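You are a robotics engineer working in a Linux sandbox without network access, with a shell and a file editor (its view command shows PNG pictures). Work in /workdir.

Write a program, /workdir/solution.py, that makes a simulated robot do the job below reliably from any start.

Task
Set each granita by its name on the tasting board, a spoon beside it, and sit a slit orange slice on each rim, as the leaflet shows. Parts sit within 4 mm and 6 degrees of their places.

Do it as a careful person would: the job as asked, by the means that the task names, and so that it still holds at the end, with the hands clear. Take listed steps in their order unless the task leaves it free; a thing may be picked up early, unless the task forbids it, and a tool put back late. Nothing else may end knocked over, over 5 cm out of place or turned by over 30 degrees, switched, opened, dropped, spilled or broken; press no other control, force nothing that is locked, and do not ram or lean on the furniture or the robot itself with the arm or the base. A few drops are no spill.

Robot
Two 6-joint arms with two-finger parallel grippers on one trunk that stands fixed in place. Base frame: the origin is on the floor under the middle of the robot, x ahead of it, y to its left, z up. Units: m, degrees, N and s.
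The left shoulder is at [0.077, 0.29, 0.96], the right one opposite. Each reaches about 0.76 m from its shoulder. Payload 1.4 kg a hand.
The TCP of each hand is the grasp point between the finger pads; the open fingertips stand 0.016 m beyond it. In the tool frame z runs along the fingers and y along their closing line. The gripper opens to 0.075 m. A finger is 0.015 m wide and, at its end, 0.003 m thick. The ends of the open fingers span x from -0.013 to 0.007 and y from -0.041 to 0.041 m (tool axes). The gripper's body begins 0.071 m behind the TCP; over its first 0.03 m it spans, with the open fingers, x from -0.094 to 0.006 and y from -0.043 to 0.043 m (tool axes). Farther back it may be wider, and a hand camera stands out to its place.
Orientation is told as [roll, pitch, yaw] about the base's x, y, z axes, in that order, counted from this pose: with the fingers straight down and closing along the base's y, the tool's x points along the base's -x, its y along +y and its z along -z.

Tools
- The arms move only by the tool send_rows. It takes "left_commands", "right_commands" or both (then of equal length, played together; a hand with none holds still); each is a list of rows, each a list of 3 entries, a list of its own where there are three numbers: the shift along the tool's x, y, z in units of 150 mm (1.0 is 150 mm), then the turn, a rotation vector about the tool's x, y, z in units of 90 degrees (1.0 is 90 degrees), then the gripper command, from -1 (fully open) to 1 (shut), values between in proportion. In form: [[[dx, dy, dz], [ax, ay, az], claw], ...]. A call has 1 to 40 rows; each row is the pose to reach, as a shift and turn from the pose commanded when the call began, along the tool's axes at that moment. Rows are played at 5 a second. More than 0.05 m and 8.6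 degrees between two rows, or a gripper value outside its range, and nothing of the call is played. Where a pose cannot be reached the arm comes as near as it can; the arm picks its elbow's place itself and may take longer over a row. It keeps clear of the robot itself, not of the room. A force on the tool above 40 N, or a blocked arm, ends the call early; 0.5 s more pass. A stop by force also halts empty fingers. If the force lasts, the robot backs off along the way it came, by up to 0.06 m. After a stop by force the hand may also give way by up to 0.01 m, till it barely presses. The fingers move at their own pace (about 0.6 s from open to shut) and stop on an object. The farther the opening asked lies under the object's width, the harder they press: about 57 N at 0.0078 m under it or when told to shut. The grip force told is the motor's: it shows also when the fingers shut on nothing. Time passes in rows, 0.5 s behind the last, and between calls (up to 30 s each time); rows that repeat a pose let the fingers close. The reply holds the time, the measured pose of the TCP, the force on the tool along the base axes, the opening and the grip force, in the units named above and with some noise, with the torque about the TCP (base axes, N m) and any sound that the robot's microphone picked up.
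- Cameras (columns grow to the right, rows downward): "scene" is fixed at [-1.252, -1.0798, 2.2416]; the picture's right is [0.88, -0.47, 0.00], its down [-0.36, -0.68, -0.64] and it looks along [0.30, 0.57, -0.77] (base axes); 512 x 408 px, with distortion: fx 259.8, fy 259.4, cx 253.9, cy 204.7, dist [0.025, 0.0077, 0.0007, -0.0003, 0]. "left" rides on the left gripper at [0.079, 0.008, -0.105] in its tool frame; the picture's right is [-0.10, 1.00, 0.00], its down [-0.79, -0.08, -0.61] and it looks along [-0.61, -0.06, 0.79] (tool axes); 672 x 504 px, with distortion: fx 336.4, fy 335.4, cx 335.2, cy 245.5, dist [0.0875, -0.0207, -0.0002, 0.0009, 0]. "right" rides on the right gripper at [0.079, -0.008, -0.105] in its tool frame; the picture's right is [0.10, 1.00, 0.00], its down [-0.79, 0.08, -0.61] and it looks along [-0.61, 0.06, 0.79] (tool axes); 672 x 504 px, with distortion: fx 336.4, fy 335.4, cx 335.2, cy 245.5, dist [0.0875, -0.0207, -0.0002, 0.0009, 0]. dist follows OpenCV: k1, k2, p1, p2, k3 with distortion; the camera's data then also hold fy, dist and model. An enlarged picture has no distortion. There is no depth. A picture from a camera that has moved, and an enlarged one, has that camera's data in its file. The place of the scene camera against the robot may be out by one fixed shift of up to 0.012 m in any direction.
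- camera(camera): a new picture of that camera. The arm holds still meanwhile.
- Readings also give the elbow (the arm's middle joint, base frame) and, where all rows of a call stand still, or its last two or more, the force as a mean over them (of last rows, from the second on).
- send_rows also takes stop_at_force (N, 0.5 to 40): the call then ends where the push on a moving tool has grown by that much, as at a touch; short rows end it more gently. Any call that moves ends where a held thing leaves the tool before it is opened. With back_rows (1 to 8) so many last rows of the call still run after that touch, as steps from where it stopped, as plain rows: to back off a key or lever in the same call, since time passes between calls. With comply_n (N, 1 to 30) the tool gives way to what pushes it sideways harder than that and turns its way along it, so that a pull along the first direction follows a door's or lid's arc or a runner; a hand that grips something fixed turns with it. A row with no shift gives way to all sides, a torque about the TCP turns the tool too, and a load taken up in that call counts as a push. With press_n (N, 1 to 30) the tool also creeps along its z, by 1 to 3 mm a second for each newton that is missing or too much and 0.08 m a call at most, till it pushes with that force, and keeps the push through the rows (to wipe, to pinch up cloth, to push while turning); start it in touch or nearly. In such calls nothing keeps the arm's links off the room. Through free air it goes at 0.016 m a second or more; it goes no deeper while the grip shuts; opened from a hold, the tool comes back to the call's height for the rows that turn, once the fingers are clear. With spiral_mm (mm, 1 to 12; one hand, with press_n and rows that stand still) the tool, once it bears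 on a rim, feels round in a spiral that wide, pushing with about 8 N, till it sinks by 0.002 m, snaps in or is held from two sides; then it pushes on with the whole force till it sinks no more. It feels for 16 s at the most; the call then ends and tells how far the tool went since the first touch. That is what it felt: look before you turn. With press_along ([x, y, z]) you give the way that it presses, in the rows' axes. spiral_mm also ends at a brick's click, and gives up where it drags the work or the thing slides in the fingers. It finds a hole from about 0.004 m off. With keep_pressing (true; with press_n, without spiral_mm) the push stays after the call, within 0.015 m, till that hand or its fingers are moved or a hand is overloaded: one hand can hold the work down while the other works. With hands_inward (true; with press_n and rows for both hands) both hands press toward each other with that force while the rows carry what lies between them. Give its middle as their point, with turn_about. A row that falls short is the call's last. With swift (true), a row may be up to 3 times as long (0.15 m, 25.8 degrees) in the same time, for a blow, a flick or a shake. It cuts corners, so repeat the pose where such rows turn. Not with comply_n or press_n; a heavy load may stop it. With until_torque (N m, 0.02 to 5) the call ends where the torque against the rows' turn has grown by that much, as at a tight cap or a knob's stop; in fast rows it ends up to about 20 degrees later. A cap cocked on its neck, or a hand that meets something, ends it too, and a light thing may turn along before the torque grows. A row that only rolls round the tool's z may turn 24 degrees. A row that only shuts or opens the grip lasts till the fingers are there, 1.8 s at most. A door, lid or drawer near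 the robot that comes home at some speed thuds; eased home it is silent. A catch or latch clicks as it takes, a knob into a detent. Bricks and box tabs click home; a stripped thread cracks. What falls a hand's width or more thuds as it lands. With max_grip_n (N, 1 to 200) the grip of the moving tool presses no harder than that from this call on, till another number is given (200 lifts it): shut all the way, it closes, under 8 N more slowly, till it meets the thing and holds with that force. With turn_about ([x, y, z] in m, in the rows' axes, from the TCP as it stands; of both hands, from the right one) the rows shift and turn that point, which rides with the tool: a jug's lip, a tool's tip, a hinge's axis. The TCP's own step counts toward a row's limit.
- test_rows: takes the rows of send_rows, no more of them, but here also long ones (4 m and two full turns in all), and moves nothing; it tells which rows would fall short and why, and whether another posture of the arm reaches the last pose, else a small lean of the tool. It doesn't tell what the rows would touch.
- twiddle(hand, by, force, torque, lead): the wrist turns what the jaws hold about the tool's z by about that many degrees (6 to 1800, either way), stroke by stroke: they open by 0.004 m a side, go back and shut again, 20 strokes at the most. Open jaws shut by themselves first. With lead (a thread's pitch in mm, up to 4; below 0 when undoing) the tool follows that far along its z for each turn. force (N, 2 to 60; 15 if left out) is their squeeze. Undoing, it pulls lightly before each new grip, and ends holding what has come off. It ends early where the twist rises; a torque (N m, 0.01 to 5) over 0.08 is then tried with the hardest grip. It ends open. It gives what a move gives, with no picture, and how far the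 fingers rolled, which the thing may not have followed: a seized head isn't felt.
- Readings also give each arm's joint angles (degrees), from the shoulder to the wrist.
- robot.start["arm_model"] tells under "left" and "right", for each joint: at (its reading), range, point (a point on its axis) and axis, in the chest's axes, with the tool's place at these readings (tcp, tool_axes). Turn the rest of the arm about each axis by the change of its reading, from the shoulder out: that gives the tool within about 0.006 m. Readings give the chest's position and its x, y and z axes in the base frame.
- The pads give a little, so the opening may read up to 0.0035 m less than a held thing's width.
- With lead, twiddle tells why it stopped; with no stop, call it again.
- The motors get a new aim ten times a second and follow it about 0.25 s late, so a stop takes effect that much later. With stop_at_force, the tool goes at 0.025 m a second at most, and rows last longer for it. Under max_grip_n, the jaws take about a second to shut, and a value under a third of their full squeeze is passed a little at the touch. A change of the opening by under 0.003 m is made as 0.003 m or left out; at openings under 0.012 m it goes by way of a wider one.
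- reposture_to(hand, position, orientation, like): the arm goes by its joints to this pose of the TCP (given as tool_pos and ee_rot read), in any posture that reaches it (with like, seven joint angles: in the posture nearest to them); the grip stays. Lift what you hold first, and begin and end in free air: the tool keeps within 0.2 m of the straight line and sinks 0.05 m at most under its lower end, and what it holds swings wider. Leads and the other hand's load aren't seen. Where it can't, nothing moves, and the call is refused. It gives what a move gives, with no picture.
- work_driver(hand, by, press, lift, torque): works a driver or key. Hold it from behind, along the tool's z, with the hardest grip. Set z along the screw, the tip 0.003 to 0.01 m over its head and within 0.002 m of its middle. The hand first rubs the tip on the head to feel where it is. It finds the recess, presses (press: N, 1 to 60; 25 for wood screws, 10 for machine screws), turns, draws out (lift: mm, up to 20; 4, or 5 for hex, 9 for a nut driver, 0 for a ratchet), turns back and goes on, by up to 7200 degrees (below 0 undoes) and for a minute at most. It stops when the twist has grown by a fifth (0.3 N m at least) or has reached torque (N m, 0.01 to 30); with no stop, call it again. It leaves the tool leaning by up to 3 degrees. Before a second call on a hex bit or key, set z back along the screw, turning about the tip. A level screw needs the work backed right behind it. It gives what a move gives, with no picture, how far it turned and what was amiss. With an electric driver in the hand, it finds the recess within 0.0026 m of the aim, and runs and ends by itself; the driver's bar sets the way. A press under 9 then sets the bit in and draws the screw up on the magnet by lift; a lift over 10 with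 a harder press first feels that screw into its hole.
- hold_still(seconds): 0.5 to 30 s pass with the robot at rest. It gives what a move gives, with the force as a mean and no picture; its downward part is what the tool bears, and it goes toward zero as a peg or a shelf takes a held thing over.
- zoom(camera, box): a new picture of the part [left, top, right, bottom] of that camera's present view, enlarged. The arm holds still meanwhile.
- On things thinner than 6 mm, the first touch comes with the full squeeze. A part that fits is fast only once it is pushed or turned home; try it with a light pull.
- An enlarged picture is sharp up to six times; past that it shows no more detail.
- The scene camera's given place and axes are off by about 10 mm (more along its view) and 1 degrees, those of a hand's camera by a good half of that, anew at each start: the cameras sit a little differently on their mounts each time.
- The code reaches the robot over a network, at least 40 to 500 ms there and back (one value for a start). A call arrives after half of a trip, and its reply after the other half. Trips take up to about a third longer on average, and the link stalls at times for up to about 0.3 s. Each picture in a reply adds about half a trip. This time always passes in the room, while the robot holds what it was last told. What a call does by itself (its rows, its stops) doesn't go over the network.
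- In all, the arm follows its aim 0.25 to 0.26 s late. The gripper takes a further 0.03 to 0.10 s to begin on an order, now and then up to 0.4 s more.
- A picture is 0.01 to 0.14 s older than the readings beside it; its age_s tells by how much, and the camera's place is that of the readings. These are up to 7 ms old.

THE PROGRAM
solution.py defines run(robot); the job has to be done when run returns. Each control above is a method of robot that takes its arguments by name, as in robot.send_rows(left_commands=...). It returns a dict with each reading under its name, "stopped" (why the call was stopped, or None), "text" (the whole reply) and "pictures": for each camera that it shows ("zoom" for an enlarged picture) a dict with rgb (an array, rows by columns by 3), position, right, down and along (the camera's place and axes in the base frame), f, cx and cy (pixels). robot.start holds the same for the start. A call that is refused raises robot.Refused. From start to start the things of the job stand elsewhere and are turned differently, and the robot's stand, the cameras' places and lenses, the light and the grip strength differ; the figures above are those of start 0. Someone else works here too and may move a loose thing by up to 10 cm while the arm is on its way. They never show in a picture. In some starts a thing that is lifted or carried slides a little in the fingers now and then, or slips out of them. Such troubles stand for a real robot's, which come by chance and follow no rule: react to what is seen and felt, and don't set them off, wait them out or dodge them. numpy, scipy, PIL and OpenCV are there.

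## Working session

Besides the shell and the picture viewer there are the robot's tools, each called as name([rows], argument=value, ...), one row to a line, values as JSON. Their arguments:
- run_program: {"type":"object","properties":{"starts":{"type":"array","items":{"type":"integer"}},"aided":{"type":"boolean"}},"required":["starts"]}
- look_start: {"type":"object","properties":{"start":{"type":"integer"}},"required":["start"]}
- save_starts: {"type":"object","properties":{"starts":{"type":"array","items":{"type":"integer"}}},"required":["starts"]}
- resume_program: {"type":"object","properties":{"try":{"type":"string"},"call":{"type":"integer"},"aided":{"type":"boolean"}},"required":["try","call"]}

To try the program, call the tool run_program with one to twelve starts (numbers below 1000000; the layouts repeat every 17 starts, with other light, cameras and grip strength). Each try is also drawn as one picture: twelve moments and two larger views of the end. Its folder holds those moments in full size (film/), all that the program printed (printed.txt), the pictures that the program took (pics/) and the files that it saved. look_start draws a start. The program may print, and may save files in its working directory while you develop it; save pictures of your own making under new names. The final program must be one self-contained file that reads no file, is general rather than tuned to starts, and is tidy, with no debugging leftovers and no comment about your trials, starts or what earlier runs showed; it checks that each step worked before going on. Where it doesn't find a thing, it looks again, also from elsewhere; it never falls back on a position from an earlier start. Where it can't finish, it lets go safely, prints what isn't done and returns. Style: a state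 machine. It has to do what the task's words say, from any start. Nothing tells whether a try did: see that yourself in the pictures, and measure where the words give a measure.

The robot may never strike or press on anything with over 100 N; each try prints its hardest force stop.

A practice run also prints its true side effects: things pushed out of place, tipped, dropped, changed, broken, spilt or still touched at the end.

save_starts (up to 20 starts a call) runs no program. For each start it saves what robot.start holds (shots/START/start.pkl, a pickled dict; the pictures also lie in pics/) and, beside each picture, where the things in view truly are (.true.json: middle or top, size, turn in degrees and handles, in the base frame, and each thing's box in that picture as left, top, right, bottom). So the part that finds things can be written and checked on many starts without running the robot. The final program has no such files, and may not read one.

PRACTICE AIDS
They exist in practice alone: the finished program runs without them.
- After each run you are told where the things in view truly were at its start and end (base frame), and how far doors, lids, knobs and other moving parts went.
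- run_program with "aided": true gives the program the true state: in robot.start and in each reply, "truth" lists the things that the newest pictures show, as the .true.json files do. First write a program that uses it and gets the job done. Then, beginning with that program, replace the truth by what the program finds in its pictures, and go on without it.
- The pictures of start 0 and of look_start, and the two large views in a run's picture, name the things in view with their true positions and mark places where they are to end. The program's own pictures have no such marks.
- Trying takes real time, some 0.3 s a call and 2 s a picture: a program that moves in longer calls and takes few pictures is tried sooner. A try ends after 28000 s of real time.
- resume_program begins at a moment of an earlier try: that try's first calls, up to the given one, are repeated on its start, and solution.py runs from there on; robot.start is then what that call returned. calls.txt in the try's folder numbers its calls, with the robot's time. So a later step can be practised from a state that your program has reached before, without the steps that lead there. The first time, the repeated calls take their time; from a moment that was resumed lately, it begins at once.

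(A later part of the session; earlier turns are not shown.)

```bash
cd /workdir && cat src/85_hands.py src/20_arm.py
```

```text
# ---------------------------------------------------------------- handling things

# How far a thing may sit off in the fingers if it has not slid, in its own axes (mm, degrees).
IN_HAND = {"spoon": [0.8, 0.5, 1, 2, 3, 1], "glass": [2, 1, 1.5, 2, 2, 0.01], "slice": [3.5, 3.5, 0.5, 0.5, 1, 4]}
LEANS = np.outer([0, 1.5, 3, 4.5, 6, 8], [1, -1]).ravel()[1:]    # degrees by which a held thing may be pitched to gain reach


class Hands(Cell):
    """Taking hold of a thing, steering it and letting it go."""

    def __init__(self, robot):
        super().__init__(robot)
        self.held, self.hold = None, None    # the thing between the fingers, and its pose in the tool's axes

    def widest(self, arm, thing, tool):
        """How far the fingers can open round a thing without crowding others."""
        openings = GRIPS[thing.kind].opening + np.array([6, 4, 2, 0]) * MM
        rooms = np.array([clearance(arm, arm.solve(tool[None]), opening, self.obstacles(thing))[0] for opening in openings])
        return openings[-1] if thing.kind == "glass" else openings[np.argmax(rooms >= min(2, rooms[-1] - 0.2))]

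    def edge(self, tool, far, within=(3.5, 0.9, 4), tries=7):
        """Move the open fingers to so far from a grip, keeping them centred: within mm along, across and above the thing."""
        axes = np.eye(4)
        axes[:3, 1], axes[:3, 2] = tool[:3, 1], backed_off(tool, 1)[:3, 3] - tool[:3, 3]
        axes[:3, 0] = np.cross(axes[:3, 1], axes[:3, 2])
        self.arm.glide(backed_off(tool, far))
        self.arm.settle(backed_off(tool, far), within, axes=axes, tries=tries)

    def reach_for(self, arm, thing, grip, opening, within):
        """Bring an arm's open fingers to a pose on a thing, after a last look at it on the way in."""
        tool, far = thing.pose @ grip, GRIPS[thing.kind].approach
        arm.jaws(opening)
        self.travel(arm, arm.solve(backed_off(tool, far)))
        self.edge(tool, 0.8 * far, (4, 2, 5))
        mark = self.perch(thing.pose) if thing.kind == "slice" and self.perch(thing.pose) in self.every("glass") else thing
        self.anchor(mark, self.look_at(mark))
        self.edge(tool, 0.4 * far)
        self.edge(tool, 0, within)
        if gap(tool, arm.tool())[2] > 2.5 + within[2]:
            self.edge(arm.tool(), 0.6 * far, tries=2)
            raise Setback(f"the fingers do not get down to a {thing.kind}")

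    def grasp(self, arm, thing, grip, force):
        """Close an arm's fingers on a thing, which centres it and squares it up between them."""
        self.reach_for(arm, thing, grip, self.widest(arm, thing, thing.pose @ grip), (2, 0.8, 1))
        miss = gap(np.eye(4), inv(arm.tool()) @ thing.pose @ grip)
        self.held, self.hold = thing, twist(miss * [1, 0, 1, 0, 1, 0]) @ inv(grip)
        arm.grip(force)
        if not arm.holds():
            raise Setback(f"the fingers missed a {thing.kind}")

    def orbit(self, tool, axis, start, stop):
        """Take the hand round an upright axis, between two angles that count from a tool pose."""
        self.arm.sweep(self.arm.solve(swung(tool, axis, np.linspace(start, stop, 20)[1:])), 14)

    def slide(self, arm, glass, push, swing):
        """Push a slice that hangs so many degrees short of its place along the rim, till the fingers are at a pose on the glass."""
        tool, start = glass.pose @ push, max(swing, 0) + RUN_UP
        self.reach_for(arm, glass, rz(start) @ push, PUSHES.opening, (3, 1.5, 2))
        self.orbit(tool, glass.pose, start, 10)
        arm.settle(swung(tool, glass.pose, 8), (1.5, 1.5, 1.5), axes=glass.pose, tries=4)
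        for _ in range(5):
            if gap(arm.tool(), tool)[:3] @ glass.pose[:3, 1] > 0.7:
                arm.settle(tool, (3, 0.6, 3), axes=glass.pose, tries=1)
        arm.glide(move(0.004 * (UP - glass.pose[:3, 1])) @ arm.tool())
        arm.glide(move(0.025 * UP - 0.006 * glass.pose[:3, 1]) @ arm.tool())

    def leaned(self, poses, point=np.eye(4)):
        """Poses of a frame on the held thing, pitched about the fingers' closing line by each of the leans."""
        axis = (self.hold @ point)[1, :3]
        return poses[..., None, :, :] @ np.array([twist([0, 0, 0, *(lean * axis)]) for lean in LEANS])

    def steer(self, pose, within=None, point=np.eye(4), **options):
        """Move the held thing until a frame on it is at a pose, within so many mm, or in one go if none are given."""
        arm, poses = self.arm, self.leaned(pose, point)
        tools = poses @ inv(self.hold @ point)
        best = np.argmin(2 * np.maximum(0, [3, 3, 7, 3, 3, 3] - arm.spare(arm.solve(tools))).sum(axis=1) + np.abs(LEANS))
        arm.glide(tools[best], learn=0.6 if within else 0)
        if within:
            arm.settle(poses[best], within, point=self.hold @ point, **options)
        self.held.pose = arm.tool() @ self.hold

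    def look_in_hand(self, *more):
        """Measure how the thing sits in the fingers; returns the view, with the thing left out of account."""
        arm, thing = self.arm, self.held
        thing.pose = arm.tool() @ self.hold
        if not arm.holds():
            raise Setback(f"a {thing.kind} has left the fingers")
        view = self.look_at(thing, *more)
        fits = [locate(EDGES[thing.kind], arm.tool() @ self.hold, [view], np.multiply(IN_HAND[thing.kind], slack))
                for slack in (1, 4)]
        pose, fit = fits[int(fits[1][1].match > fits[0][1].match + 0.06)]
        if fit.match < MATCH[thing.kind] - 0.22 and fit.seen > 0.3:
            raise Setback(f"a {thing.kind} is not seen in the fingers")
        thing.pose, self.hold = pose, inv(arm.tool()) @ pose
        return view.mask([carry(pose, hull(thing.kind))] * (thing.kind != "spoon"))

    def watch(self, support, spread):
        """Measure the held slice against its support with the idle arm's camera."""
        view = self.look_at(support, self.held, arm=self.arm.partner)
        self.anchor(support, view)
        pose, fit = locate(slice_edges, self.held.pose, [view], spread)
        if fit.match < MATCH["slice"] - 0.08:
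            raise Setback("a slice is not seen in the fingers")
        self.held.pose, self.hold = pose, inv(self.arm.tool()) @ pose

    def sight(self, end, support, height):
        """Hold the thing so high over its end, as the hand's camera sees it and its support."""
        for _ in range(3):
            self.steer(shift(0, 0, height) @ end, (2.5, 2.5, 3))
            if support.kind in EDGES:
                self.anchor(support, self.look_in_hand(support))
            else:
                self.look_in_hand()
            if np.abs(gap(self.arm.tool() @ self.hold, shift(0, 0, height) @ end)[:3]).max() < 5:
                break

    def lay(self, end, support):
        self.sight(end, support, 0.014)
        self.steer(shift(0, 0, 0.005) @ end, (1.1, 0.8, 1.8), axes=end)
        self.steer(shift(0, 0, 0.0005) @ end)

    def seat(self, end, support):
        """The recess is barely wider than the foot, so its near edge is dipped in and drawn to the wall first."""
        toe, dip = shift(-FOOT_RADIUS * MM, 0, 0), ry(-6)
        self.sight(end, support, 0.017)
        self.steer(end @ toe @ shift(0.003, 0, 0.008) @ dip, (1.2, 0.5, 1.5), toe, axes=end)
        self.steer(end @ toe @ shift(0.003, 0, 0.001) @ dip, (1.5, 0.6, 1.0), toe, axes=end, tries=5)
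        self.steer(end @ toe @ shift(-0.002, 0, 0.001) @ dip, (1.6, 1.0, 1.2), toe, axes=end, tries=3)
        self.arm.weight /= 3
        self.steer(end @ toe @ shift(-0.002, 0, 0), point=toe)

    def hang(self, end, support):
        """Lower the slit over a rim or blade in stages. The hand sees the slice edge on, so the other arm watches."""
        arm, slice_, support = self.arm, self.held, self.perch(end) or support
        slice_.pose = arm.tool() @ self.hold
        watched = support.kind in EDGES
        if watched:
            self.anchor(support, self.look_at(support))
            watched = self.post_watch(end[:3, 3] + 0.01 * UP, end[:3, 2], 28)

        def miss(goal, spread):
            slice_.pose = arm.tool() @ self.hold
            if watched:
                self.watch(support, spread)
            return gap(np.eye(4), inv(goal) @ slice_.pose)

        for _ in range(4):
            miss(end, IN_HAND["slice"])
            for height, within, tries in ((23, (0.7, 1.5, 1.2), 7), (13, (1.5, 2, 2), 2), (4, (1.5, 1.5, 1.5), 3)):
                goal = shift(0, 0, height * MM) @ end
                self.steer(goal, within, axes=end, tries=tries)
                aside, above = miss(goal, [1.5, 2.5, 0.2, 0.2, 0.2, 0.3])[:2]
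                if abs(aside) > 2.8 or above > 4.5:
                    self.steer(shift(0, 0, (28 - height - above) * MM) @ slice_.pose, (4, 4, 5), tries=2)
                    break
            else:
                return self.steer(shift(0, 0, 0.0005 + 0.5 * max(above, 0) * MM) @ end)
        raise Setback("a slice does not go onto the rim")

    def let_go(self):
        arm, thing, far = self.arm, self.held, GRIPS[self.held.kind].approach
        arm.weight, self.held, self.hold = 0.0, None, None
        arm.jaws(self.widest(arm, thing, arm.tool()), 3)
        arm.sag = np.clip(arm.sag, -0.3, 0.1)
        self.edge(arm.tool(), 0.4 * far, tries=2)
        arm.glide(backed_off(arm.tool(), 0.6 * far))

    def clear_hand(self):
        """If the fingers hold something, lower it till it is nearly down; then open them."""
        if self.held:
            drops = shift(0, 0, -np.arange(0, 0.2, 0.002)) @ self.arm.tool()
            q = self.arm.solve(drops)
            room = clearance(self.arm, q, self.arm.width, self.obstacles(self.held), carry(self.hold, hull(self.held.kind)))
            try:
                if self.arm.holds():
                    self.arm.glide(drops[np.argmax((room < 0) | (self.arm.spare(q).min(axis=1) < 1))])
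            finally:
                self.held.pose = self.arm.tool() @ self.hold
                self.let_go()


# ---------------------------------------------------------------- one arm

OPEN = 0.075
WORKING = np.array([0, 50, 60, 40, 0, 0.0])              # a posture in the middle of the work
FRICTION = np.array([0.6, 1.8, 1.2, 1.4, 1.35, 0.9])     # degrees that a moving joint trails its aim
WIND_UP = np.array([0.43, 0.06, 0.06, 0.05, 0.15, 0.1])  # share of a motor's lag by which its gears wind up
GIVE = np.array([0.7, 0.7, 0.7, 5.7, 5.7, 5.7])          # degrees that a joint gives way per N m
JERK = np.array([0.1, 0.13, 0.16, 0.09, 0.09, 0.09])     # how unevenly a joint makes a small step


class Arm:
    """Moves a soft arm by joint angles, making up for friction, sag and reading errors."""

    def __init__(self, robot, hand):
        self.robot, self.hand, self.partner = robot, hand, None
        self.shaken = False          # whether a stop has left the commanded pose uncertain
        self.offset, self.gain, self.droop = np.zeros(6), np.zeros(6), 0.0
        self.wind_up, self.base = WIND_UP, np.eye(4)
        self.trim = np.eye(4)        # correction of the tool's pose that holds near the present posture
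        self.friction = FRICTION.copy()
        self.sag = np.zeros(6)       # lead of the aim that is neither friction nor load
        self.way = np.zeros(6)       # direction in which each joint was last sent
        self.weight, self.load_at = 0.0, np.eye(4)
        self.opening = OPEN
        self.take(robot.start)
        self.aim = self.read.copy()
        self.told_mounts = [inv(forward(hand, self.read)) @ camera_pose(robot.start["pictures"][hand])]
        self.mount = self.told_mounts[0]

    def take(self, reply):
        """Keep a reply's readings; the tool's pose sharpens the rounded joint angles."""
        s, a = SIDE[self.hand], reply[self.hand + "_joint angles"]
        self.read = np.array([-s * a[0], a[1], a[3], a[4], s * (a[5] - 90), s * a[6]])
        roll, pitch, yaw = reply[self.hand + "_ee_rot"]
        self.sharpen(move(reply[self.hand + "_tool_pos"]) @ rz(yaw) @ ry(pitch) @ rx(roll) @ DOWN, np.eye(4), 0.04)
        self.width, self.squeeze = reply[self.hand + "_gripper_width"], reply[self.hand + "_finger_force"]

    def sharpen(self, told, point, spread):
        weight = 1 / np.array([0.15, 0.15, 0.15, 0.06, 0.06, 0.06])
        J = jacobian(self.hand, self.read, point) * weight[:, None]
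        miss = gap(forward(self.hand, self.read) @ point, told) * weight
        self.read = self.read + np.linalg.solve(J.T @ J + np.eye(6) / spread ** 2, J.T @ miss)

    def picture(self, box=None):
        """A picture, whole or enlarged; the camera pose that it tells brings the readings up to date."""
        if box is None:
            picture = self.robot.camera(camera=self.hand)["pictures"][self.hand]
        else:
            picture = self.robot.zoom(camera=self.hand, box=box)["pictures"]["zoom"]
        told = camera_pose(picture)
        self.told_mounts.append(inv(forward(self.hand, self.read)) @ told)
        self.sharpen(told, np.median(self.told_mounts, axis=0), 0.15)
        return picture

    def lag(self):
        return np.clip(self.aim - self.read, -FRICTION, FRICTION)

    def error(self, q):
        """True joint angles less their readings, in a posture."""
        droop = self.droop * np.sin(np.radians(q[..., 1:4].sum(axis=-1, keepdims=True)))
        return self.offset + self.gain * np.sin(np.radians(q - WORKING)) + droop * [0, 0, 0, 1, 0, 0]

    def true_joints(self, read, lag):
        return read + self.error(read) - self.wind_up * lag

    def joints(self):
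        return self.true_joints(self.read, self.lag())

    def tool(self, q=None):
        return self.trim @ self.base @ forward(self.hand, self.joints() if q is None else q)

    def solve(self, T):
        return inverse(self.hand, inv(self.trim @ self.base) @ T)

    def spare(self, q):
        """Degrees that each joint has left to its nearer end, by its true angle and by its reading."""
        read = q - self.error(q)
        return np.minimum(np.minimum(q, read) - JOINT_LOW, JOINT_HIGH - np.maximum(q, read))

    def reposture(self, q):
        """Go through free air to a posture; afterwards the commanded pose is known."""
        s, aim = SIDE[self.hand], np.clip(q - self.error(q), JOINT_LOW + 1, JOINT_HIGH - 1)
        T = forward(self.hand, aim)
        like = np.array([-s * aim[0], aim[1], 0, aim[2], aim[3], 90 + s * aim[4], s * aim[5]])
        self.way, self.shaken = np.sign(aim - self.read), False
        self.finish(self.robot.reposture_to(
            hand=self.hand, position=T[:3, 3].tolist(), like=like.tolist(),
            orientation=Rotation.from_matrix((T @ DOWN)[:3, :3]).as_euler("xyz", degrees=True).tolist()), aim)

    def finish(self, reply, aim):
        """Note the end of a move. After a stop, both arms hold where they are."""
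        self.take(reply)
        self.aim = aim
        if reply["stopped"]:
            for arm in (self, self.partner):
                arm.take(reply)
                arm.aim, arm.shaken = arm.read.copy(), True
            raise Setback(f"the {self.hand} arm was {reply['stopped']}")
        if self.astray():
            raise Setback(f"the {self.hand} arm did not get where it was sent")

    def astray(self):
        return np.abs(self.aim - self.read).max() > 10

    def play(self, aims, openings=None, **options):
        """Send joint aims as rows, with steps split where a row would be too long."""
        openings = [self.opening] * len(aims) if openings is None else openings
        steps, last = [], self.aim
        for aim, opening in zip(np.clip(aims, JOINT_LOW + 0.5, JOINT_HIGH - 0.5), openings):
            d = gap(forward(self.hand, last), forward(self.hand, aim))
            n = int(max(np.linalg.norm(d[:3]) / 46, np.linalg.norm(d[3:]) / 7.6)) + 1
            steps += [(last + (aim - last) * k / n, opening) for k in range(1, n + 1)]
            last = aim
        while steps:
            base, rows = inv(forward(self.hand, self.aim)), []
            for aim, opening in steps[:40]:
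                D = base @ forward(self.hand, aim)
                rows.append([(D[:3, 3] / 0.15).tolist(), (turn_of(D) / 90).tolist(),
                             float(np.clip(1 - 2 * opening / OPEN, -1, 1))])
                if np.linalg.norm(turn_of(D)) > 80:
                    break
            aim, self.opening = steps[len(rows) - 1]
            steps = steps[len(rows):]
            self.finish(self.robot.send_rows(**{self.hand + "_commands": rows}, **options), aim)

    def aim_for(self, q, way):
        """The aim that holds a posture against sag and load, and leads it by so much of the friction."""
        lever = jacobian(self.hand, q, self.load_at)[2] * MM * np.degrees(1) if self.weight else 0
        leaning = [1, 0.65 + 0.5 * np.sin(np.radians(q[1])), 1, 1, 1, 1]
        return q - self.error(q) + self.sag + self.weight * lever * GIVE + way * self.friction * leaning

    def follow(self, path, learn=0.0, urge=0.0):
        """Run along true joint angles, one per row; learn is how far to trust the end for the next move."""
        path = np.vstack([self.joints(), path])
        busy = np.abs(path - path[0]).max(axis=0) > 0.04
        aims = []
        for before, q in zip(path, path[1:]):
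            self.way = np.where(busy & (np.abs(q - before) > 0.003), np.sign(q - before), self.way)
            aims += [self.aim_for(before, 0.6 * self.way)] * (not aims)
            aims.append(self.aim_for(q, self.way * np.where(busy, 1 + urge, 0.6)))
        self.play(aims + aims[-1:])
        moved = busy & (np.abs(self.joints() - path[0]) > 0.05)
        extra = np.clip(self.aim - self.aim_for(self.joints(), self.way), -0.8, 0.8) * moved * learn
        self.sag += 0.7 * extra
        self.friction = np.clip(self.friction + 0.3 * self.way * extra, 0.5 * FRICTION, 1.6 * FRICTION)
        return busy & ~moved

    def sweep(self, knots, speed=30.0, learn=0.3):
        """Pass through close-set postures at an even pace in mm a row, easing in and out."""
        knots = np.vstack([self.joints(), knots])
        tools = forward(self.hand, knots)
        steps = gap(tools[:-1], tools[1:])
        along = np.r_[0, np.cumsum(1e-6 + np.max([
            np.linalg.norm(steps[:, :3], axis=1), 5 * np.linalg.norm(steps[:, 3:], axis=1),
            7 * np.abs(np.diff(knots, axis=0)).max(axis=1)], axis=0))]
        n = int(along[-1] / speed + min(3, along[-1] / 4)) + 1
        pace = np.minimum(1, np.minimum(np.arange(1, n + 1) / 3, (np.arange(n, 0, -1) / 4) ** 1.5))
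        at = np.cumsum(pace) / pace.sum() * along[-1]
        self.sag *= 0.5 + 0.5 * np.exp(-along[-1] / 200)
        self.follow(np.array([np.interp(at, along, j) for j in knots.T]).T, learn)

    def line(self, A, B):
        """Postures along the direct way between two tool poses, which curves round the shoulder."""
        axis = move(shoulder(self.hand))
        round_by = wrap(bearing((inv(axis) @ B)[:3, 3]) - bearing((inv(axis) @ A)[:3, 3]))
        d, rest = gap(A, B), gap(A, swung(B, axis, -round_by))
        shares = np.linspace(0, 1, int(max(np.linalg.norm(d[:3]) / 10, np.linalg.norm(d[3:]) / 4)) + 2)[1:]
        return self.solve(swung(np.array([nudge(A, rest * share) for share in shares]), axis, round_by * shares))

    def glide(self, T, speed=8.0, learn=0.6):
        knots = self.line(self.tool(), T)
        if self.spare(knots[-1]).min() < -1:
            raise Setback(f"the way is beyond the {self.hand} arm's reach")
        self.sweep(knots, speed, learn)

    def settle(self, goal, within, point=np.eye(4), axes=np.eye(4), tries=7):
        """Nudge as few joints as will do until a frame on the tool is at its goal, within 2 degrees and mm along axes."""
        weight = linalg.block_diag(axes[:3, :3].T / np.c_[list(within)], np.eye(3) / 2)
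        used = np.array(list(itertools.product((0, 1), repeat=6))[1:])
        urge = np.zeros(6)
        for _ in range(tries):
            q = self.joints()
            miss = weight @ gap(self.tool() @ point, goal)
            if np.abs(miss).max() < 1:
                break
            J = weight @ jacobian(self.hand, q, point)
            K = np.swapaxes(J * used[:, None], 1, 2)
            steps = np.linalg.solve(K @ J * used[:, None] + 0.03 * np.eye(6), (K @ miss)[..., None])[..., 0]
            costs = np.sum((miss - steps @ J.T) ** 2, axis=1) + used @ (JERK * np.linalg.norm(J, axis=0)) ** 2
            barred = (self.spare(q + steps) < np.minimum(1.5, self.spare(q) - 0.05)).any(axis=1)
            step = steps[np.argmin(costs + 1e3 * (barred | (np.abs(steps).max(axis=1) < 0.06)))]
            urge = urge * (np.sign(step) == self.way)
            stuck = self.follow([q + 0.6 * step, q + step], 0.65, urge)
            urge = (urge + 0.1) * stuck

    def jaws(self, opening, rows=1):
        """Set the fingers' opening, in several rows to let go gently; the joints rest meanwhile."""
        self.play([self.aim_for(self.joints(), 0.4 * self.way)] * (rows + 1),
                  list(np.linspace(self.width, opening, rows + 1)[1:]) + [opening])

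    def grip(self, force):
        self.play([self.aim_for(self.joints(), 0.4 * self.way)])
        self.play([self.aim] * 4, [0.0] * 4, max_grip_n=force)

    def holds(self):
        return self.opening == 0 and self.width > 0.0009 and self.squeeze > 0.8


def camera_pose(picture):
    U, _, V = np.linalg.svd(np.c_[picture["right"], picture["down"], picture["along"]])
    T = move(picture["position"])
    T[:3, :3] = U @ V
    return T
```

```bash
cd /workdir && cat src/60_locate.py; cat lg.sh st.sh sv.py; cat dev/lib.py
```

```text
# ---------------------------------------------------------------- finding things

MIDDLE = {"spoon": 0.005, "glass": 0.06, "slice": 0.0, "rail": 0.015, "rest": 0.01, "board": 0.0}   # height of a thing's middle
# How far a thing may be from where it is expected, in its own axes (mm, degrees).
AT_REST = {"spoon": [4, 4, 3, 4, 4, 3], "glass": [4, 4, 2.5, 2.5, 2.5, 0.01], "slice": [3, 3, 4, 8, 8, 3],
           "rail": [4, 4, 1, 0.3, 0.3, 3], "rest": [4, 4, 1, 0.3, 0.3, 3]}
FLAVOURS = {"passion fruit": (175, 153, 74), "raspberry": (135, 46, 60), "mint": (95, 135, 87), "coffee": (76, 54, 41)}


class Thing:
    def __init__(self, kind, pose, flavour=None):
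        self.kind, self.pose, self.flavour = kind, pose, flavour

    def middle(self, pose=None):
        return carry(self.pose if pose is None else pose, MIDDLE[self.kind] * UP)


def locate(shape, guess, views, spread, wobble=0.15, **search):
    """Refine a thing's pose from several pictures; spread is in its own axes, in mm and degrees."""
    eyes = {view: (k, inv(view.camera())) for k, view in enumerate(views)}

    def place(x, view):
        k, eye = eyes[view]
        return twist([0, 0, 0, x[6 + 2 * k], x[7 + 2 * k], 0]) @ eye @ guess @ twist(x)

    fit = snap(shape, place, views, np.r_[spread, np.full(2 * len(views), wobble if views[1:] else 1e-3)], **search)
    return guess @ twist(fit.x), fit


def locate_at_rest(thing, views, wobble=0.15):
    """Fit a thing that nothing holds. A slice that is nearly upright hangs plumb."""
    guess, spread = thing.pose, np.array(AT_REST[thing.kind], float)
    if thing.kind == "slice" and guess[2, 1] > 0.96:
        guess, spread[3] = guess @ rx(np.degrees(np.arctan2(guess[2, 2], guess[2, 1]))), 0.1
    return locate(EDGES[thing.kind], guess, views, spread, wobble)


def witnesses(views, point, count=4):
    """The nearest views that show a point and most of what is round it, from well above."""
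    near = point + circle(25, 0, 8)[:, 0]
    lines = {view: view.camera()[:3, 3] - point for view in views if view.at(near)[1].mean() > 0.7}
    ranked = sorted(lines, key=lambda view: np.linalg.norm(lines[view]))
    return [view for view in ranked if np.linalg.norm(lines[view]) < 0.62 and unit(lines[view])[2] > 0.35][:count]


def grain(rgb):
    """The direction of a picture's edges as doubled angles, in vectors that are longer the clearer the edge is."""
    dx, dy = (cv2.Sobel(np.sqrt(rgb + 5), -1, *axes) / 8 for axes in ((1, 0), (0, 1)))
    field = np.dstack([np.sum(dy * dy - dx * dx, axis=2), np.sum(-2 * dx * dy, axis=2)])
    return cv2.GaussianBlur(field / (np.sum(dx * dx + dy * dy, axis=2, keepdims=True) + 0.05), (0, 0), 0.8)


def pattern(lines):
    """The grain that strokes would give, weighted so that no one direction outvotes the others."""
    angle = np.radians(bearing(lines[:, 1] - lines[:, 0]))
    weight = np.sum(np.cos(angle - angle[:, None]) ** 12, axis=1) ** -0.8
    return np.c_[np.cos(2 * angle), np.sin(2 * angle)] * (weight / weight.sum())[:, None]


def evidence(kind, pose, views):
    """How well the pictures' grain follows a thing's outline, where 0 is chance and 1 is perfect."""
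    total = 0.0
    for view in views:
        T = inv(view.camera()) @ pose
        rays = carry(T, np.vstack([lines for _, lines in EDGES[kind](inv(T)[:3, 3])]))
        uv = lens(view.picture, rays)
        total += np.sum((sample(view.grain, uv[:, 0]) * pattern(uv))[view.shows(rays[:, 0])])
    return total / (len(views) + 0.3)


def warmth(rgb):
    """0 for the grey of steel or china, up to 1 for the colour of wood."""
    return np.float32(np.interp(orangeness(rgb), [0.06, 0.28], [0, 1]))


def sightings(view, search):
    """(score, pose) wherever the edges in a picture run along an outline that stands at some level."""
    x, y = view.camera()[:2, 3:] + [-0.45, 0.45]
    grid = floor_grid(x, y, search.level + search.outline[..., 2].mean(), search.step)
    cells = np.argwhere(view.at(grid[::10, ::10])[1]) * 10
    if len(cells) < 20:
        return []
    grid = grid[cells[:, 0].min():cells[:, 0].max() + 10, cells[:, 1].min():cells[:, 1].max() + 10]
    rgb, shown = view.at(grid)
    field, warm, scores = grain(rgb) * shown[..., None], cv2.blur(warmth(rgb), (9, 9)), []
    for yaw in search.yaws:
        turned = carry(rz(yaw), search.outline)
        spots = np.round(turned[:, 0, 1::-1] / search.step).astype(int)
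        size = np.abs(spots).max(axis=0)
        kernel = np.zeros((*(2 * size + 1), 2), np.float32)
        np.add.at(kernel, tuple((spots + size).T), pattern(turned))
        scores.append(sum(cv2.filter2D(field[..., k], -1, kernel[..., k], borderType=cv2.BORDER_CONSTANT) for k in (0, 1)))
        for spot in search.grey:
            scores[-1] -= 0.25 * np.roll(warm, -(carry(rz(yaw), spot)[1::-1] / search.step).astype(int), (0, 1))
    best, which = np.max(scores, axis=0), np.argmax(scores, axis=0)
    return [(best[cell], shift(*grid[cell][:2], search.level) @ rz(search.yaws[which[cell]]))
            for cell in summits(best, 8, 0.2)[:10]]


def flavour_at(pose, views):
    """The flavour whose colour a glass's heap has, or None."""
    heap = carry(pose, np.vstack([circle(r, z, 12)[:, 0] for r, z in ((5, 98), (9, 94), (12, 88))]))
    seen = np.vstack([rgb[shown] for rgb, shown in (view.at(heap) for view in views)] + [[(1, 1, 1)]])
    ratios = np.log((np.median(seen, axis=0) + 2) / np.add(list(FLAVOURS.values()), 2))
    unlike = np.linalg.norm(np.c_[np.diff(ratios), ratios.mean(axis=1)] / [0.07, 0.11, 0.3], axis=1)
    return list(FLAVOURS)[unlike.argmin()] if unlike.min() < 6 else None


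# Spread tells how far off a sighting may be, in mm and degrees; grey lists spots that have no colour.
Search = collections.namedtuple("Search", "outline level yaws step spread grey")
SEARCH = {
    "spoon": Search(spoon_edges(UP)[0][1], TABLE + 0.009, range(0, 360, 4), 0.0015, [4, 4, 7, 4, 6, 3], [(0.04, 0, 0.003)]),
    "glass": Search(circle(RIM_RADIUS, RIM_HEIGHT - 1, 100), TABLE + 0.005, [0], 0.0015, [5, 5, 8, 2, 2, 0.01], []),
    "rail": Search(rectangle(75, 22, 4), TABLE, range(0, 180, 3), 0.002, [3, 3, 1.5, 0.3, 0.3, 2], [(0, 0, 0.004)]),
    "rest": Search(rectangle(85, 53, 6), TABLE, range(0, 180, 3), 0.004, [4, 4, 1.5, 0.3, 0.3, 2], [(0, 0, 0.005)]),
}


def weigh(kind, guess, views):
    """(evidence, thing) for a thing that is fitted to the pictures near a guess."""
    search, near = SEARCH[kind], witnesses(views, Thing(kind, guess).middle())
    pose, fit = locate(EDGES[kind], guess, near, search.spread, 0.25)
    if fit.seen < 0.4 or np.abs(fit.x[:6] / search.spread).max() > 5:
        return 0.0, Thing(kind, guess)
    warm = sum(warmth(view.at(carry(pose, spot))[0]) for view in near for spot in search.grey) / len(near)
    return ((evidence(kind, pose, near) + fit.match) / 2 - 0.25 * warm,
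            Thing(kind, pose, flavour_at(pose, near) if kind == "glass" else None))


def discover(kind, views, known, centre, radius):
    """(evidence, thing) for the things of a kind that are seen in a circle, apart from those known; the surest first."""
    tried, alike = [], [thing for thing in known if thing.kind == kind]
    for _, guess in sorted((s for view in views for s in sightings(view, SEARCH[kind])), key=lambda s: -s[0]):
        middle = Thing(kind, guess).middle()
        if (np.linalg.norm(middle - centre) < radius and distance(middle, known) > -8 and distance(middle, alike, 0) > 6
                and all(np.abs(gap(guess, pose)).max() > 4.5 for pose in tried)):
            tried.append(guess)
    turns = (0, 180) if kind == "rest" else (0,)
    return distinct([weigh(kind, guess @ rz(turn), views) for guess in tried[:28] for turn in turns], 0.015)


def spoons_on(rest, views):
    """(evidence, thing) for the spoons that lie across a rest."""
    poses, near = rest.pose @ across_rest(np.arange(-80, 81, 2)), witnesses(views, rest.middle())
    scores = np.array([evidence("spoon", pose, near) for pose in poses])
    return distinct([weigh("spoon", poses[cell], views) for cell in summits(scores, 6, 0.17)], 0.015)


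def distinct(found, apart):
    kept = []
    for match, thing in sorted(found, key=lambda find: -find[0]):
        if all(np.linalg.norm(thing.middle() - other.middle()) > apart for _, other in kept):
            kept.append((match, thing))
    return kept


def peel_likeness(rgb):
    """How far small patches stand out in orange from what is round them, up to 1."""
    redness = (rgb[..., 0] - rgb[..., 1]) / (rgb[..., 0] + rgb[..., 1] + 12)
    tint = np.float32(np.maximum(orangeness(rgb) + redness, 0.12))
    tint -= cv2.morphologyEx(cv2.blur(tint, (5, 5)), cv2.MORPH_OPEN, np.ones((41, 41)))
    return np.float32(np.interp(tint, [0.08, 0.4], [0, 1]) * np.interp(yellowness(rgb), [0, 0.08], [0, 1]))


def disc_scores(poses, views):
    """How much more orange some slice-sized discs are within than round about, up to 1."""
    within = carry(poses, np.vstack([circle(14, 0, 16)[:, 0], circle(8, 0, 8)[:, 0]]))
    ring = carry(poses, circle(SLICE_RADIUS, 0, 16)[:, 0])
    scores = np.zeros(len(poses))
    for view in views:
        sight = view.camera()[:3, 3] - poses[:, None, :3, 3]
        outward = unit(np.cross(np.roll(ring, -1, axis=1) - np.roll(ring, 1, axis=1), sight))
        outward *= np.sign(np.sum(poses[:, None, :3, 2] * sight, axis=2, keepdims=True))
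        scores += view.at(within, view.peel)[0].mean(axis=1) - view.at(ring + 0.004 * outward, view.peel)[0].mean(axis=1)
    return scores / max(1, len(views))


def orient_slice(centre, views):
    """The likeliest pose of a slice near a point."""
    tilt, yaw = combinations((20, 45, 70, 90), range(0, 360, 10))
    turns = np.concatenate([np.eye(4)[None], rz(yaw) @ rx(tilt)])
    poses = (move(centre + np.transpose(combinations(*[(-3 * MM, 0, 3 * MM)] * 3)))[:, None] @ turns).reshape(-1, 4, 4)
    pose = poses[np.argmax(disc_scores(poses, views))]
    if abs(pose[2, 2]) > 0.5:
        turned = pose @ rz(np.arange(0, 360, 6))
        slit = carry(turned, strokes([(0, -5, 0), (0, -14, 0)], 1)[:, 0])
        pose = turned[np.argmin(sum(view.at(slit, view.peel)[0].mean(axis=1) for view in views))]
    return pose


def weigh_slice(guess, views):
    pose, fit = locate_at_rest(Thing("slice", guess), views, 0.25)
    return min(fit.match, disc_scores(pose[None], views)[0] + 0.2), Thing("slice", pose)


def slices_on(support, views):
    """(match, thing) for the slices that hang on a rail's blade or a glass's rim."""
    near = witnesses(views, support.middle())
    poses = support.pose @ (on_rail(np.arange(-70, 71)) if support.kind == "rail" else rz(np.arange(-180, 180, 1.5)) @ ON_RIM)
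    return distinct([weigh_slice(poses[cell], near) for cell in summits(disc_scores(poses, near), 8, 0.2)], 0.012)


def discover_slices(views, solids, step=0.004):
    """(match, thing) for the slices, found where the orange patches of several pictures meet in space."""
    levels = TABLE + np.array([2, 10, 19, 31, 45, 80, 97]) * MM
    grid = np.array([floor_grid((-0.1, 0.95), (-0.85, 0.85), level, step) for level in levels])
    orange, seen = 0.0, 0.0
    for view in views:
        value, shown = view.at(grid, cv2.dilate(view.peel, np.ones((5, 5))))
        orange, seen = orange + value * shown, seen + shown
    score = orange / (seen + 0.7)
    score[score > 0.1] *= distance(grid[score > 0.1], solids) > -3
    found = []
    for cell in summits(ndimage.gaussian_filter(score, (0, 0.8, 0.8)), 4, 0.3)[:24]:
        near = witnesses(views, grid[cell])
        if near[1:]:
            found.append(weigh_slice(orient_slice(grid[cell], near), near))
    return distinct(found, 0.012)


def read_names(board, views):
    """The flavour printed before each recess, told by the lettering's size, or None if it is unclear.

    PASSION FRUIT takes two lines; the others are as wide as they are long.
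    """
    sizes = []
    for k in range(4):
        plate = board @ recess_pose(k) @ shift(0, -0.061, HOLLOW * MM)
        grid = carry(plate, floor_grid((-0.039, 0.039), (-0.02, 0.02), 0, 0.0005))
        tones = [rgb.sum(axis=2) for rgb, shown in (view.at(grid) for view in witnesses(views, plate[:3, 3], 9)) if shown.all()]
        if len(tones) < 2:
            return None
        tone = np.median([tone / (ndimage.grey_closing(tone, 15) + 1) for tone in tones], axis=0)
        rows, columns = np.nonzero(tone < (1 + np.percentile(tone, 3)) / 2)
        sizes.append([np.ptp(np.percentile(spots, (3, 97))) for spots in (rows, columns)])
    heights, widths = np.transpose(sizes)
    order = np.argsort(np.where(heights == heights.max(), np.inf, widths))
    if heights.max() < 1.25 * np.sort(heights)[-2] or np.diff(widths[order[:3]]).min() < 4:
        return None
    return [sorted(FLAVOURS, key=len)[rank] for rank in np.argsort(order)]
#!/bin/sh
# lg.sh RUN from to [all] : log lines between two call numbers
awk -v a=$2 -v b=$3 '/^\[[0-9]+\]/{n=substr($1,2)+0} n>=a&&n<=b' runs/$1/log.txt | if [ -z "$4" ]; then grep -v "~\|find\|weigh"; else grep -v "find\|weigh"; fi | sed 's/  */ /g; s/\[ /[/g; s/ \]/]/g; s/\. / /g; s/\.\]/]/g' | cut -c1-150
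#!/bin/sh
# st.sh RUN : state sequence
grep -E "^\[|!!!|==>|MOVED|SOUND" runs/$1/log.txt | sed 's/\] /]/; s/ slice/ sl/g; s/ spoon/ sp/g; s/ glass/ gl/g; s/passion fruit/P/; s/raspberry/R/; s/mint/M/; s/coffee/C/; s/==> .* not done/-/; s/==> .* DONE/+/; s/Setback//; s/; the commanded.*//; s/pick s. the/pick/; s/pick gl the/pick/; s/ left$/ L/; s/ right$/ Rt/' | grep -v "\]lift\|transfer\|choose\|\]put\|\]check\|\]recover" | tr '\n' ' ' | sed 's/  */ /g; s/the //g'; echo
exec(open('/workdir/dev/lib.py').read())
L,arms,view=run_log(sys.argv[1])
if len(sys.argv)==2: print([(i,o['tag']) for i,o in enumerate(L['views']) if o['tag']!='cal'])
else: overlay(L,view,list(map(int,sys.argv[4:])),int(sys.argv[2]),float(sys.argv[3]))
import os;os.environ["OPENBLAS_NUM_THREADS"]="1"
import glob,pickle,json,sys,time
for _f in sorted(glob.glob('/workdir/src/*.py')): exec(compile(open(_f).read(),_f,'exec'))
np.set_printoptions(precision=2,suppress=True,linewidth=170)
STARTS=[1,2,3,5,6,7,9,10,11,12,14,15]
def data(st): return pickle.load(open(f'/workdir/runs/008_start{st}/log.pkl','rb'))
def grid(ims,cols,name='m.png',sc=1):
    ims=[cv2.resize(i,None,fx=sc,fy=sc,interpolation=cv2.INTER_AREA if sc<1 else cv2.INTER_CUBIC) for i in ims]
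    H=max(i.shape[0] for i in ims);W=max(i.shape[1] for i in ims)
    ims=[np.pad(i if i.ndim==3 else np.dstack([i]*3),((0,H-i.shape[0]),(0,W-i.shape[1]),(0,0))) for i in ims]
    while len(ims)%cols: ims.append(ims[0]*0)
    cv2.imwrite('/workdir/'+name,np.vstack([np.hstack(ims[i:i+cols]) for i in range(0,len(ims),cols)])[:,:,::-1])

class _R: pass
def load(st):
    out,truth,log,start=data(st); r=_R(); r.start=start; arms={h:Arm(r,h) for h in SIDE}; V=[]
    for o in out:
        a=arms[o['hand']]; a.read,a.aim,a.width=o['read'],o['aim'],o['width']; v=View(a,o['p']); v.tag=o['tag']; v.hand=a.hand; V.append(v)
    return arms,V,lambda n:[t for t in truth if n in t['name']]
def draw(v,shape,T,col=(0,255,0),im=None):
    im=v.picture['rgb'].copy() if im is None else im
    for k,L in shape(inv(T)[:3,3]):
        r=carry(T,L[:,0])
        for p,ok in zip(lens(v.picture,r),v.shows(r)): cv2.circle(im,tuple((p*16).astype(int).tolist()),14,col if ok else (0,0,255),-1,cv2.LINE_AA,4)
    return im

def loadc(st):
    arms,V,get=load(st); cal,B=pickle.load(open(f'/workdir/dev/c{st}.pkl','rb'))
    for h,a in arms.items(): a.__dict__.update(cal[h])
    for v in V: v.mask_robot()
    t=get('board')[0]; W=B@inv(move(t['centre'][:2]+[.768])@rz(t['yaw']))
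    return arms,V,get,B,W
def run_log(name):
    L=pickle.load(open(glob.glob(f'/workdir/runs/{name}*/log.pkl')[0] if '_' not in name else f'/workdir/runs/{name}/log.pkl','rb')); r=_R(); r.start=L['start']; arms={h:Arm(r,h) for h in SIDE}
    for h,a in arms.items(): a.__dict__.update(L['cal'][h])
    def view(i):
        o=L['views'][i]; a=arms[o['hand']]; a.read,a.aim,a.width,a.trim=o['read'],o['aim'],o['width'],o.get('trim',np.eye(4)); p=dict(o['p'])
        if p['rgb'].ndim<3: p['rgb']=cv2.imdecode(p['rgb'],1)
        v=View(a,p).mask_robot(); v.tag=o['tag']; v.o=o; return v
    return L,arms,view
def show(view,idx,cols=3,sc=.66):
    ims=[]
    for i in idx:
        v=view(i); im=np.ascontiguousarray(v.picture['rgb'][::-1,::-1]); cv2.putText(im,f'{i} {v.tag}',(5,22),0,.8,(0,255,255),2); ims.append(im)
    grid(ims,cols,sc=sc)
def tw(L,v):
    tb=[t for t in v.o['truth'].values() if 'tasting board' in t['name']][0]
    return L['board']@inv(move(tb['centre'][:2]+[.768])@rz(tb['yaw']))
def fitview(L,view,f,k=0):
    v=view(f['views'][k]); v.free=np.unpackbits(f['free'][k])[:v.free.size].reshape(v.free.shape); return v
def overlay(L,view,idx,cols=2,sc=1):
    ims=[]
    for i in idx:
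        v=view(i); im=None
        for f in L['fits']:
            if i in f['views']: v=fitview(L,view,f,f['views'].index(i)); im=draw(v,EDGES[f['kind']],inv(v.camera())@f['pose'],im=im)
        im=np.ascontiguousarray((v.picture['rgb'] if im is None else im)[::-1,::-1]); cv2.putText(im,f'{i} {v.tag}',(5,22),0,.8,(0,255,255),2); ims.append(im)
    grid(ims,cols,sc=sc); return ims
def tr(L,o,name,near):
    T=o['truth'].values(); b=[t for t in T if 'tasting board' in t['name']][0]; I=L['board']@inv(move(b['centre'][:2]+[.768])@rz(b['yaw']))
    return min([I@move(t['centre'])@rz(t['yaw']) for t in T if name in t['name']],key=lambda p:np.linalg.norm(p[:3,3]-near))
```

```bash
cd /workdir && ./st.sh 031_start84; ./lg.sh 031_start84 575 640 | head -50; python3 sv.py 031_start84 3 0.6 183 185 187 189
```

```text
[0]survey [56]take_stock [112]pick C sp Rt + [144]pick R sp Rt + [179]pick M sp Rt !!! ('right arm was stopped in row 12 (right hand): held thing left tool [195]take_stock sp [257]pick P sp L - MOVED R granita [ -2. -59. 0.] !!! ('a gl is not where it was expected') [302]take_stock sp [371]pick M sp Rt + [419]pick P sp L + [464]pick gl berth Rt - [503]pick M gl Rt + [558]pick R gl L - [606]pick C gl Rt + [650]pick P gl L + [699]pick R gl L MOVED R granita [ 4. 0. -5.] + [750]pick R sl L - [789]push sl + [815]pick P sl L - [857]push sl + [879]pick M sl L - [923]push sl + [948]pick C sl Rt - [997]push sl + [1017]review sl [1050]finish sl 
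[588] check glass
 close_ups board [182] m0.92 s0.28 [-0.5 1.9 1.4 0.2 -0 0.1] 
 close_ups board [184] m0.87 s0.32 [-1.2 0.6 -0.3 0 0 0] 
 inspect glass [183, 185] m0.64 s0.94 [0.2 0 -0.6 0.2 -0.3 -0] [-81.9 17.8 48.4] yaw48.0 tilt0.4 | true [-82.7 17.4 49] y63 t0
 ==> the raspberry glass not done
[596] choose glass
 close_ups board [186] m0.91 s0.25 [0 0.1 1.1 0.1 -0.1 -0] 
 close_ups board [188] m0.85 s0.23 [0.1 1.5 1.8 -0 0.1 -0] 
 inspect glass [187, 189] m0.64 s1.00 [-0.9 1.3 0.3 0.6 0.2 0] [-83 17.8 48.6] yaw48.0 tilt0.9 | true [-82.7 17.4 49] y63 t0
[606] pick glass the coffee glass right
 reach_for glass [190] m0.58 s0.57 [-0.1 0.1 2.6 0.1 0.2 0] [-83 17.8 51.2] yaw104.0 tilt0.7 | true [-82.7 17.4 49] y63 t0
 grip w3.4 f30.5
[617] lift glass
 look_in_hand glass [191] m0.55 s0.68 [0.3 -0.2 -0 0.2 -1.2 -0] [-83.3 14.1 74.5] yaw104.6 tilt1.7 | true [-82.7 15.4 74] y63 t1
 look_in_hand glass [191] m0.55 s0.68 [0.4 -0.1 -0 0.3 -1.1 0] [-83.3 14.3 74.5] yaw104.6 tilt1.7 | true [-82.7 15.4 74] y63 t1
[620] transfer glass
[622] put glass
 look_in_hand glass [192] m0.47 s0.68 [0.3 -0.2 -0.3 -0.3 0.1 0] [149.6 17.7 65.1] yaw96.2 tilt0.5 | true [150.3 17.4 65] y55 t1
 look_in_hand glass [192] m0.47 s0.68 [0.3 -0.1 -0.3 -0.3 0.1 0] [149.5 17.8 65.1] yaw96.2 tilt0.6 | true [150.3 17.4 65] y55 t1
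 sight board [192] m0.66 s0.06 [-0.6 0.9 -1.2 -0 -0.1 -0] 
[637] check glass
 close_ups board [193] m0.77 s0.23 [0.8 -0.8 -0.5 0.6 -0.1 0] 
 close_ups board [195] m0.79 s0.13 [-0.3 -1.2 1.1 0.1 0.1 0.1] 
 inspect glass [194, 196] m0.63 s1.00 [0.8 0.3 -0.7 -0 0.2 -0] [149.6 19 48.3] yaw96.0 tilt0.2 | true [149.3 16.4 49] y55 t0
 ==> the coffee glass DONE
```

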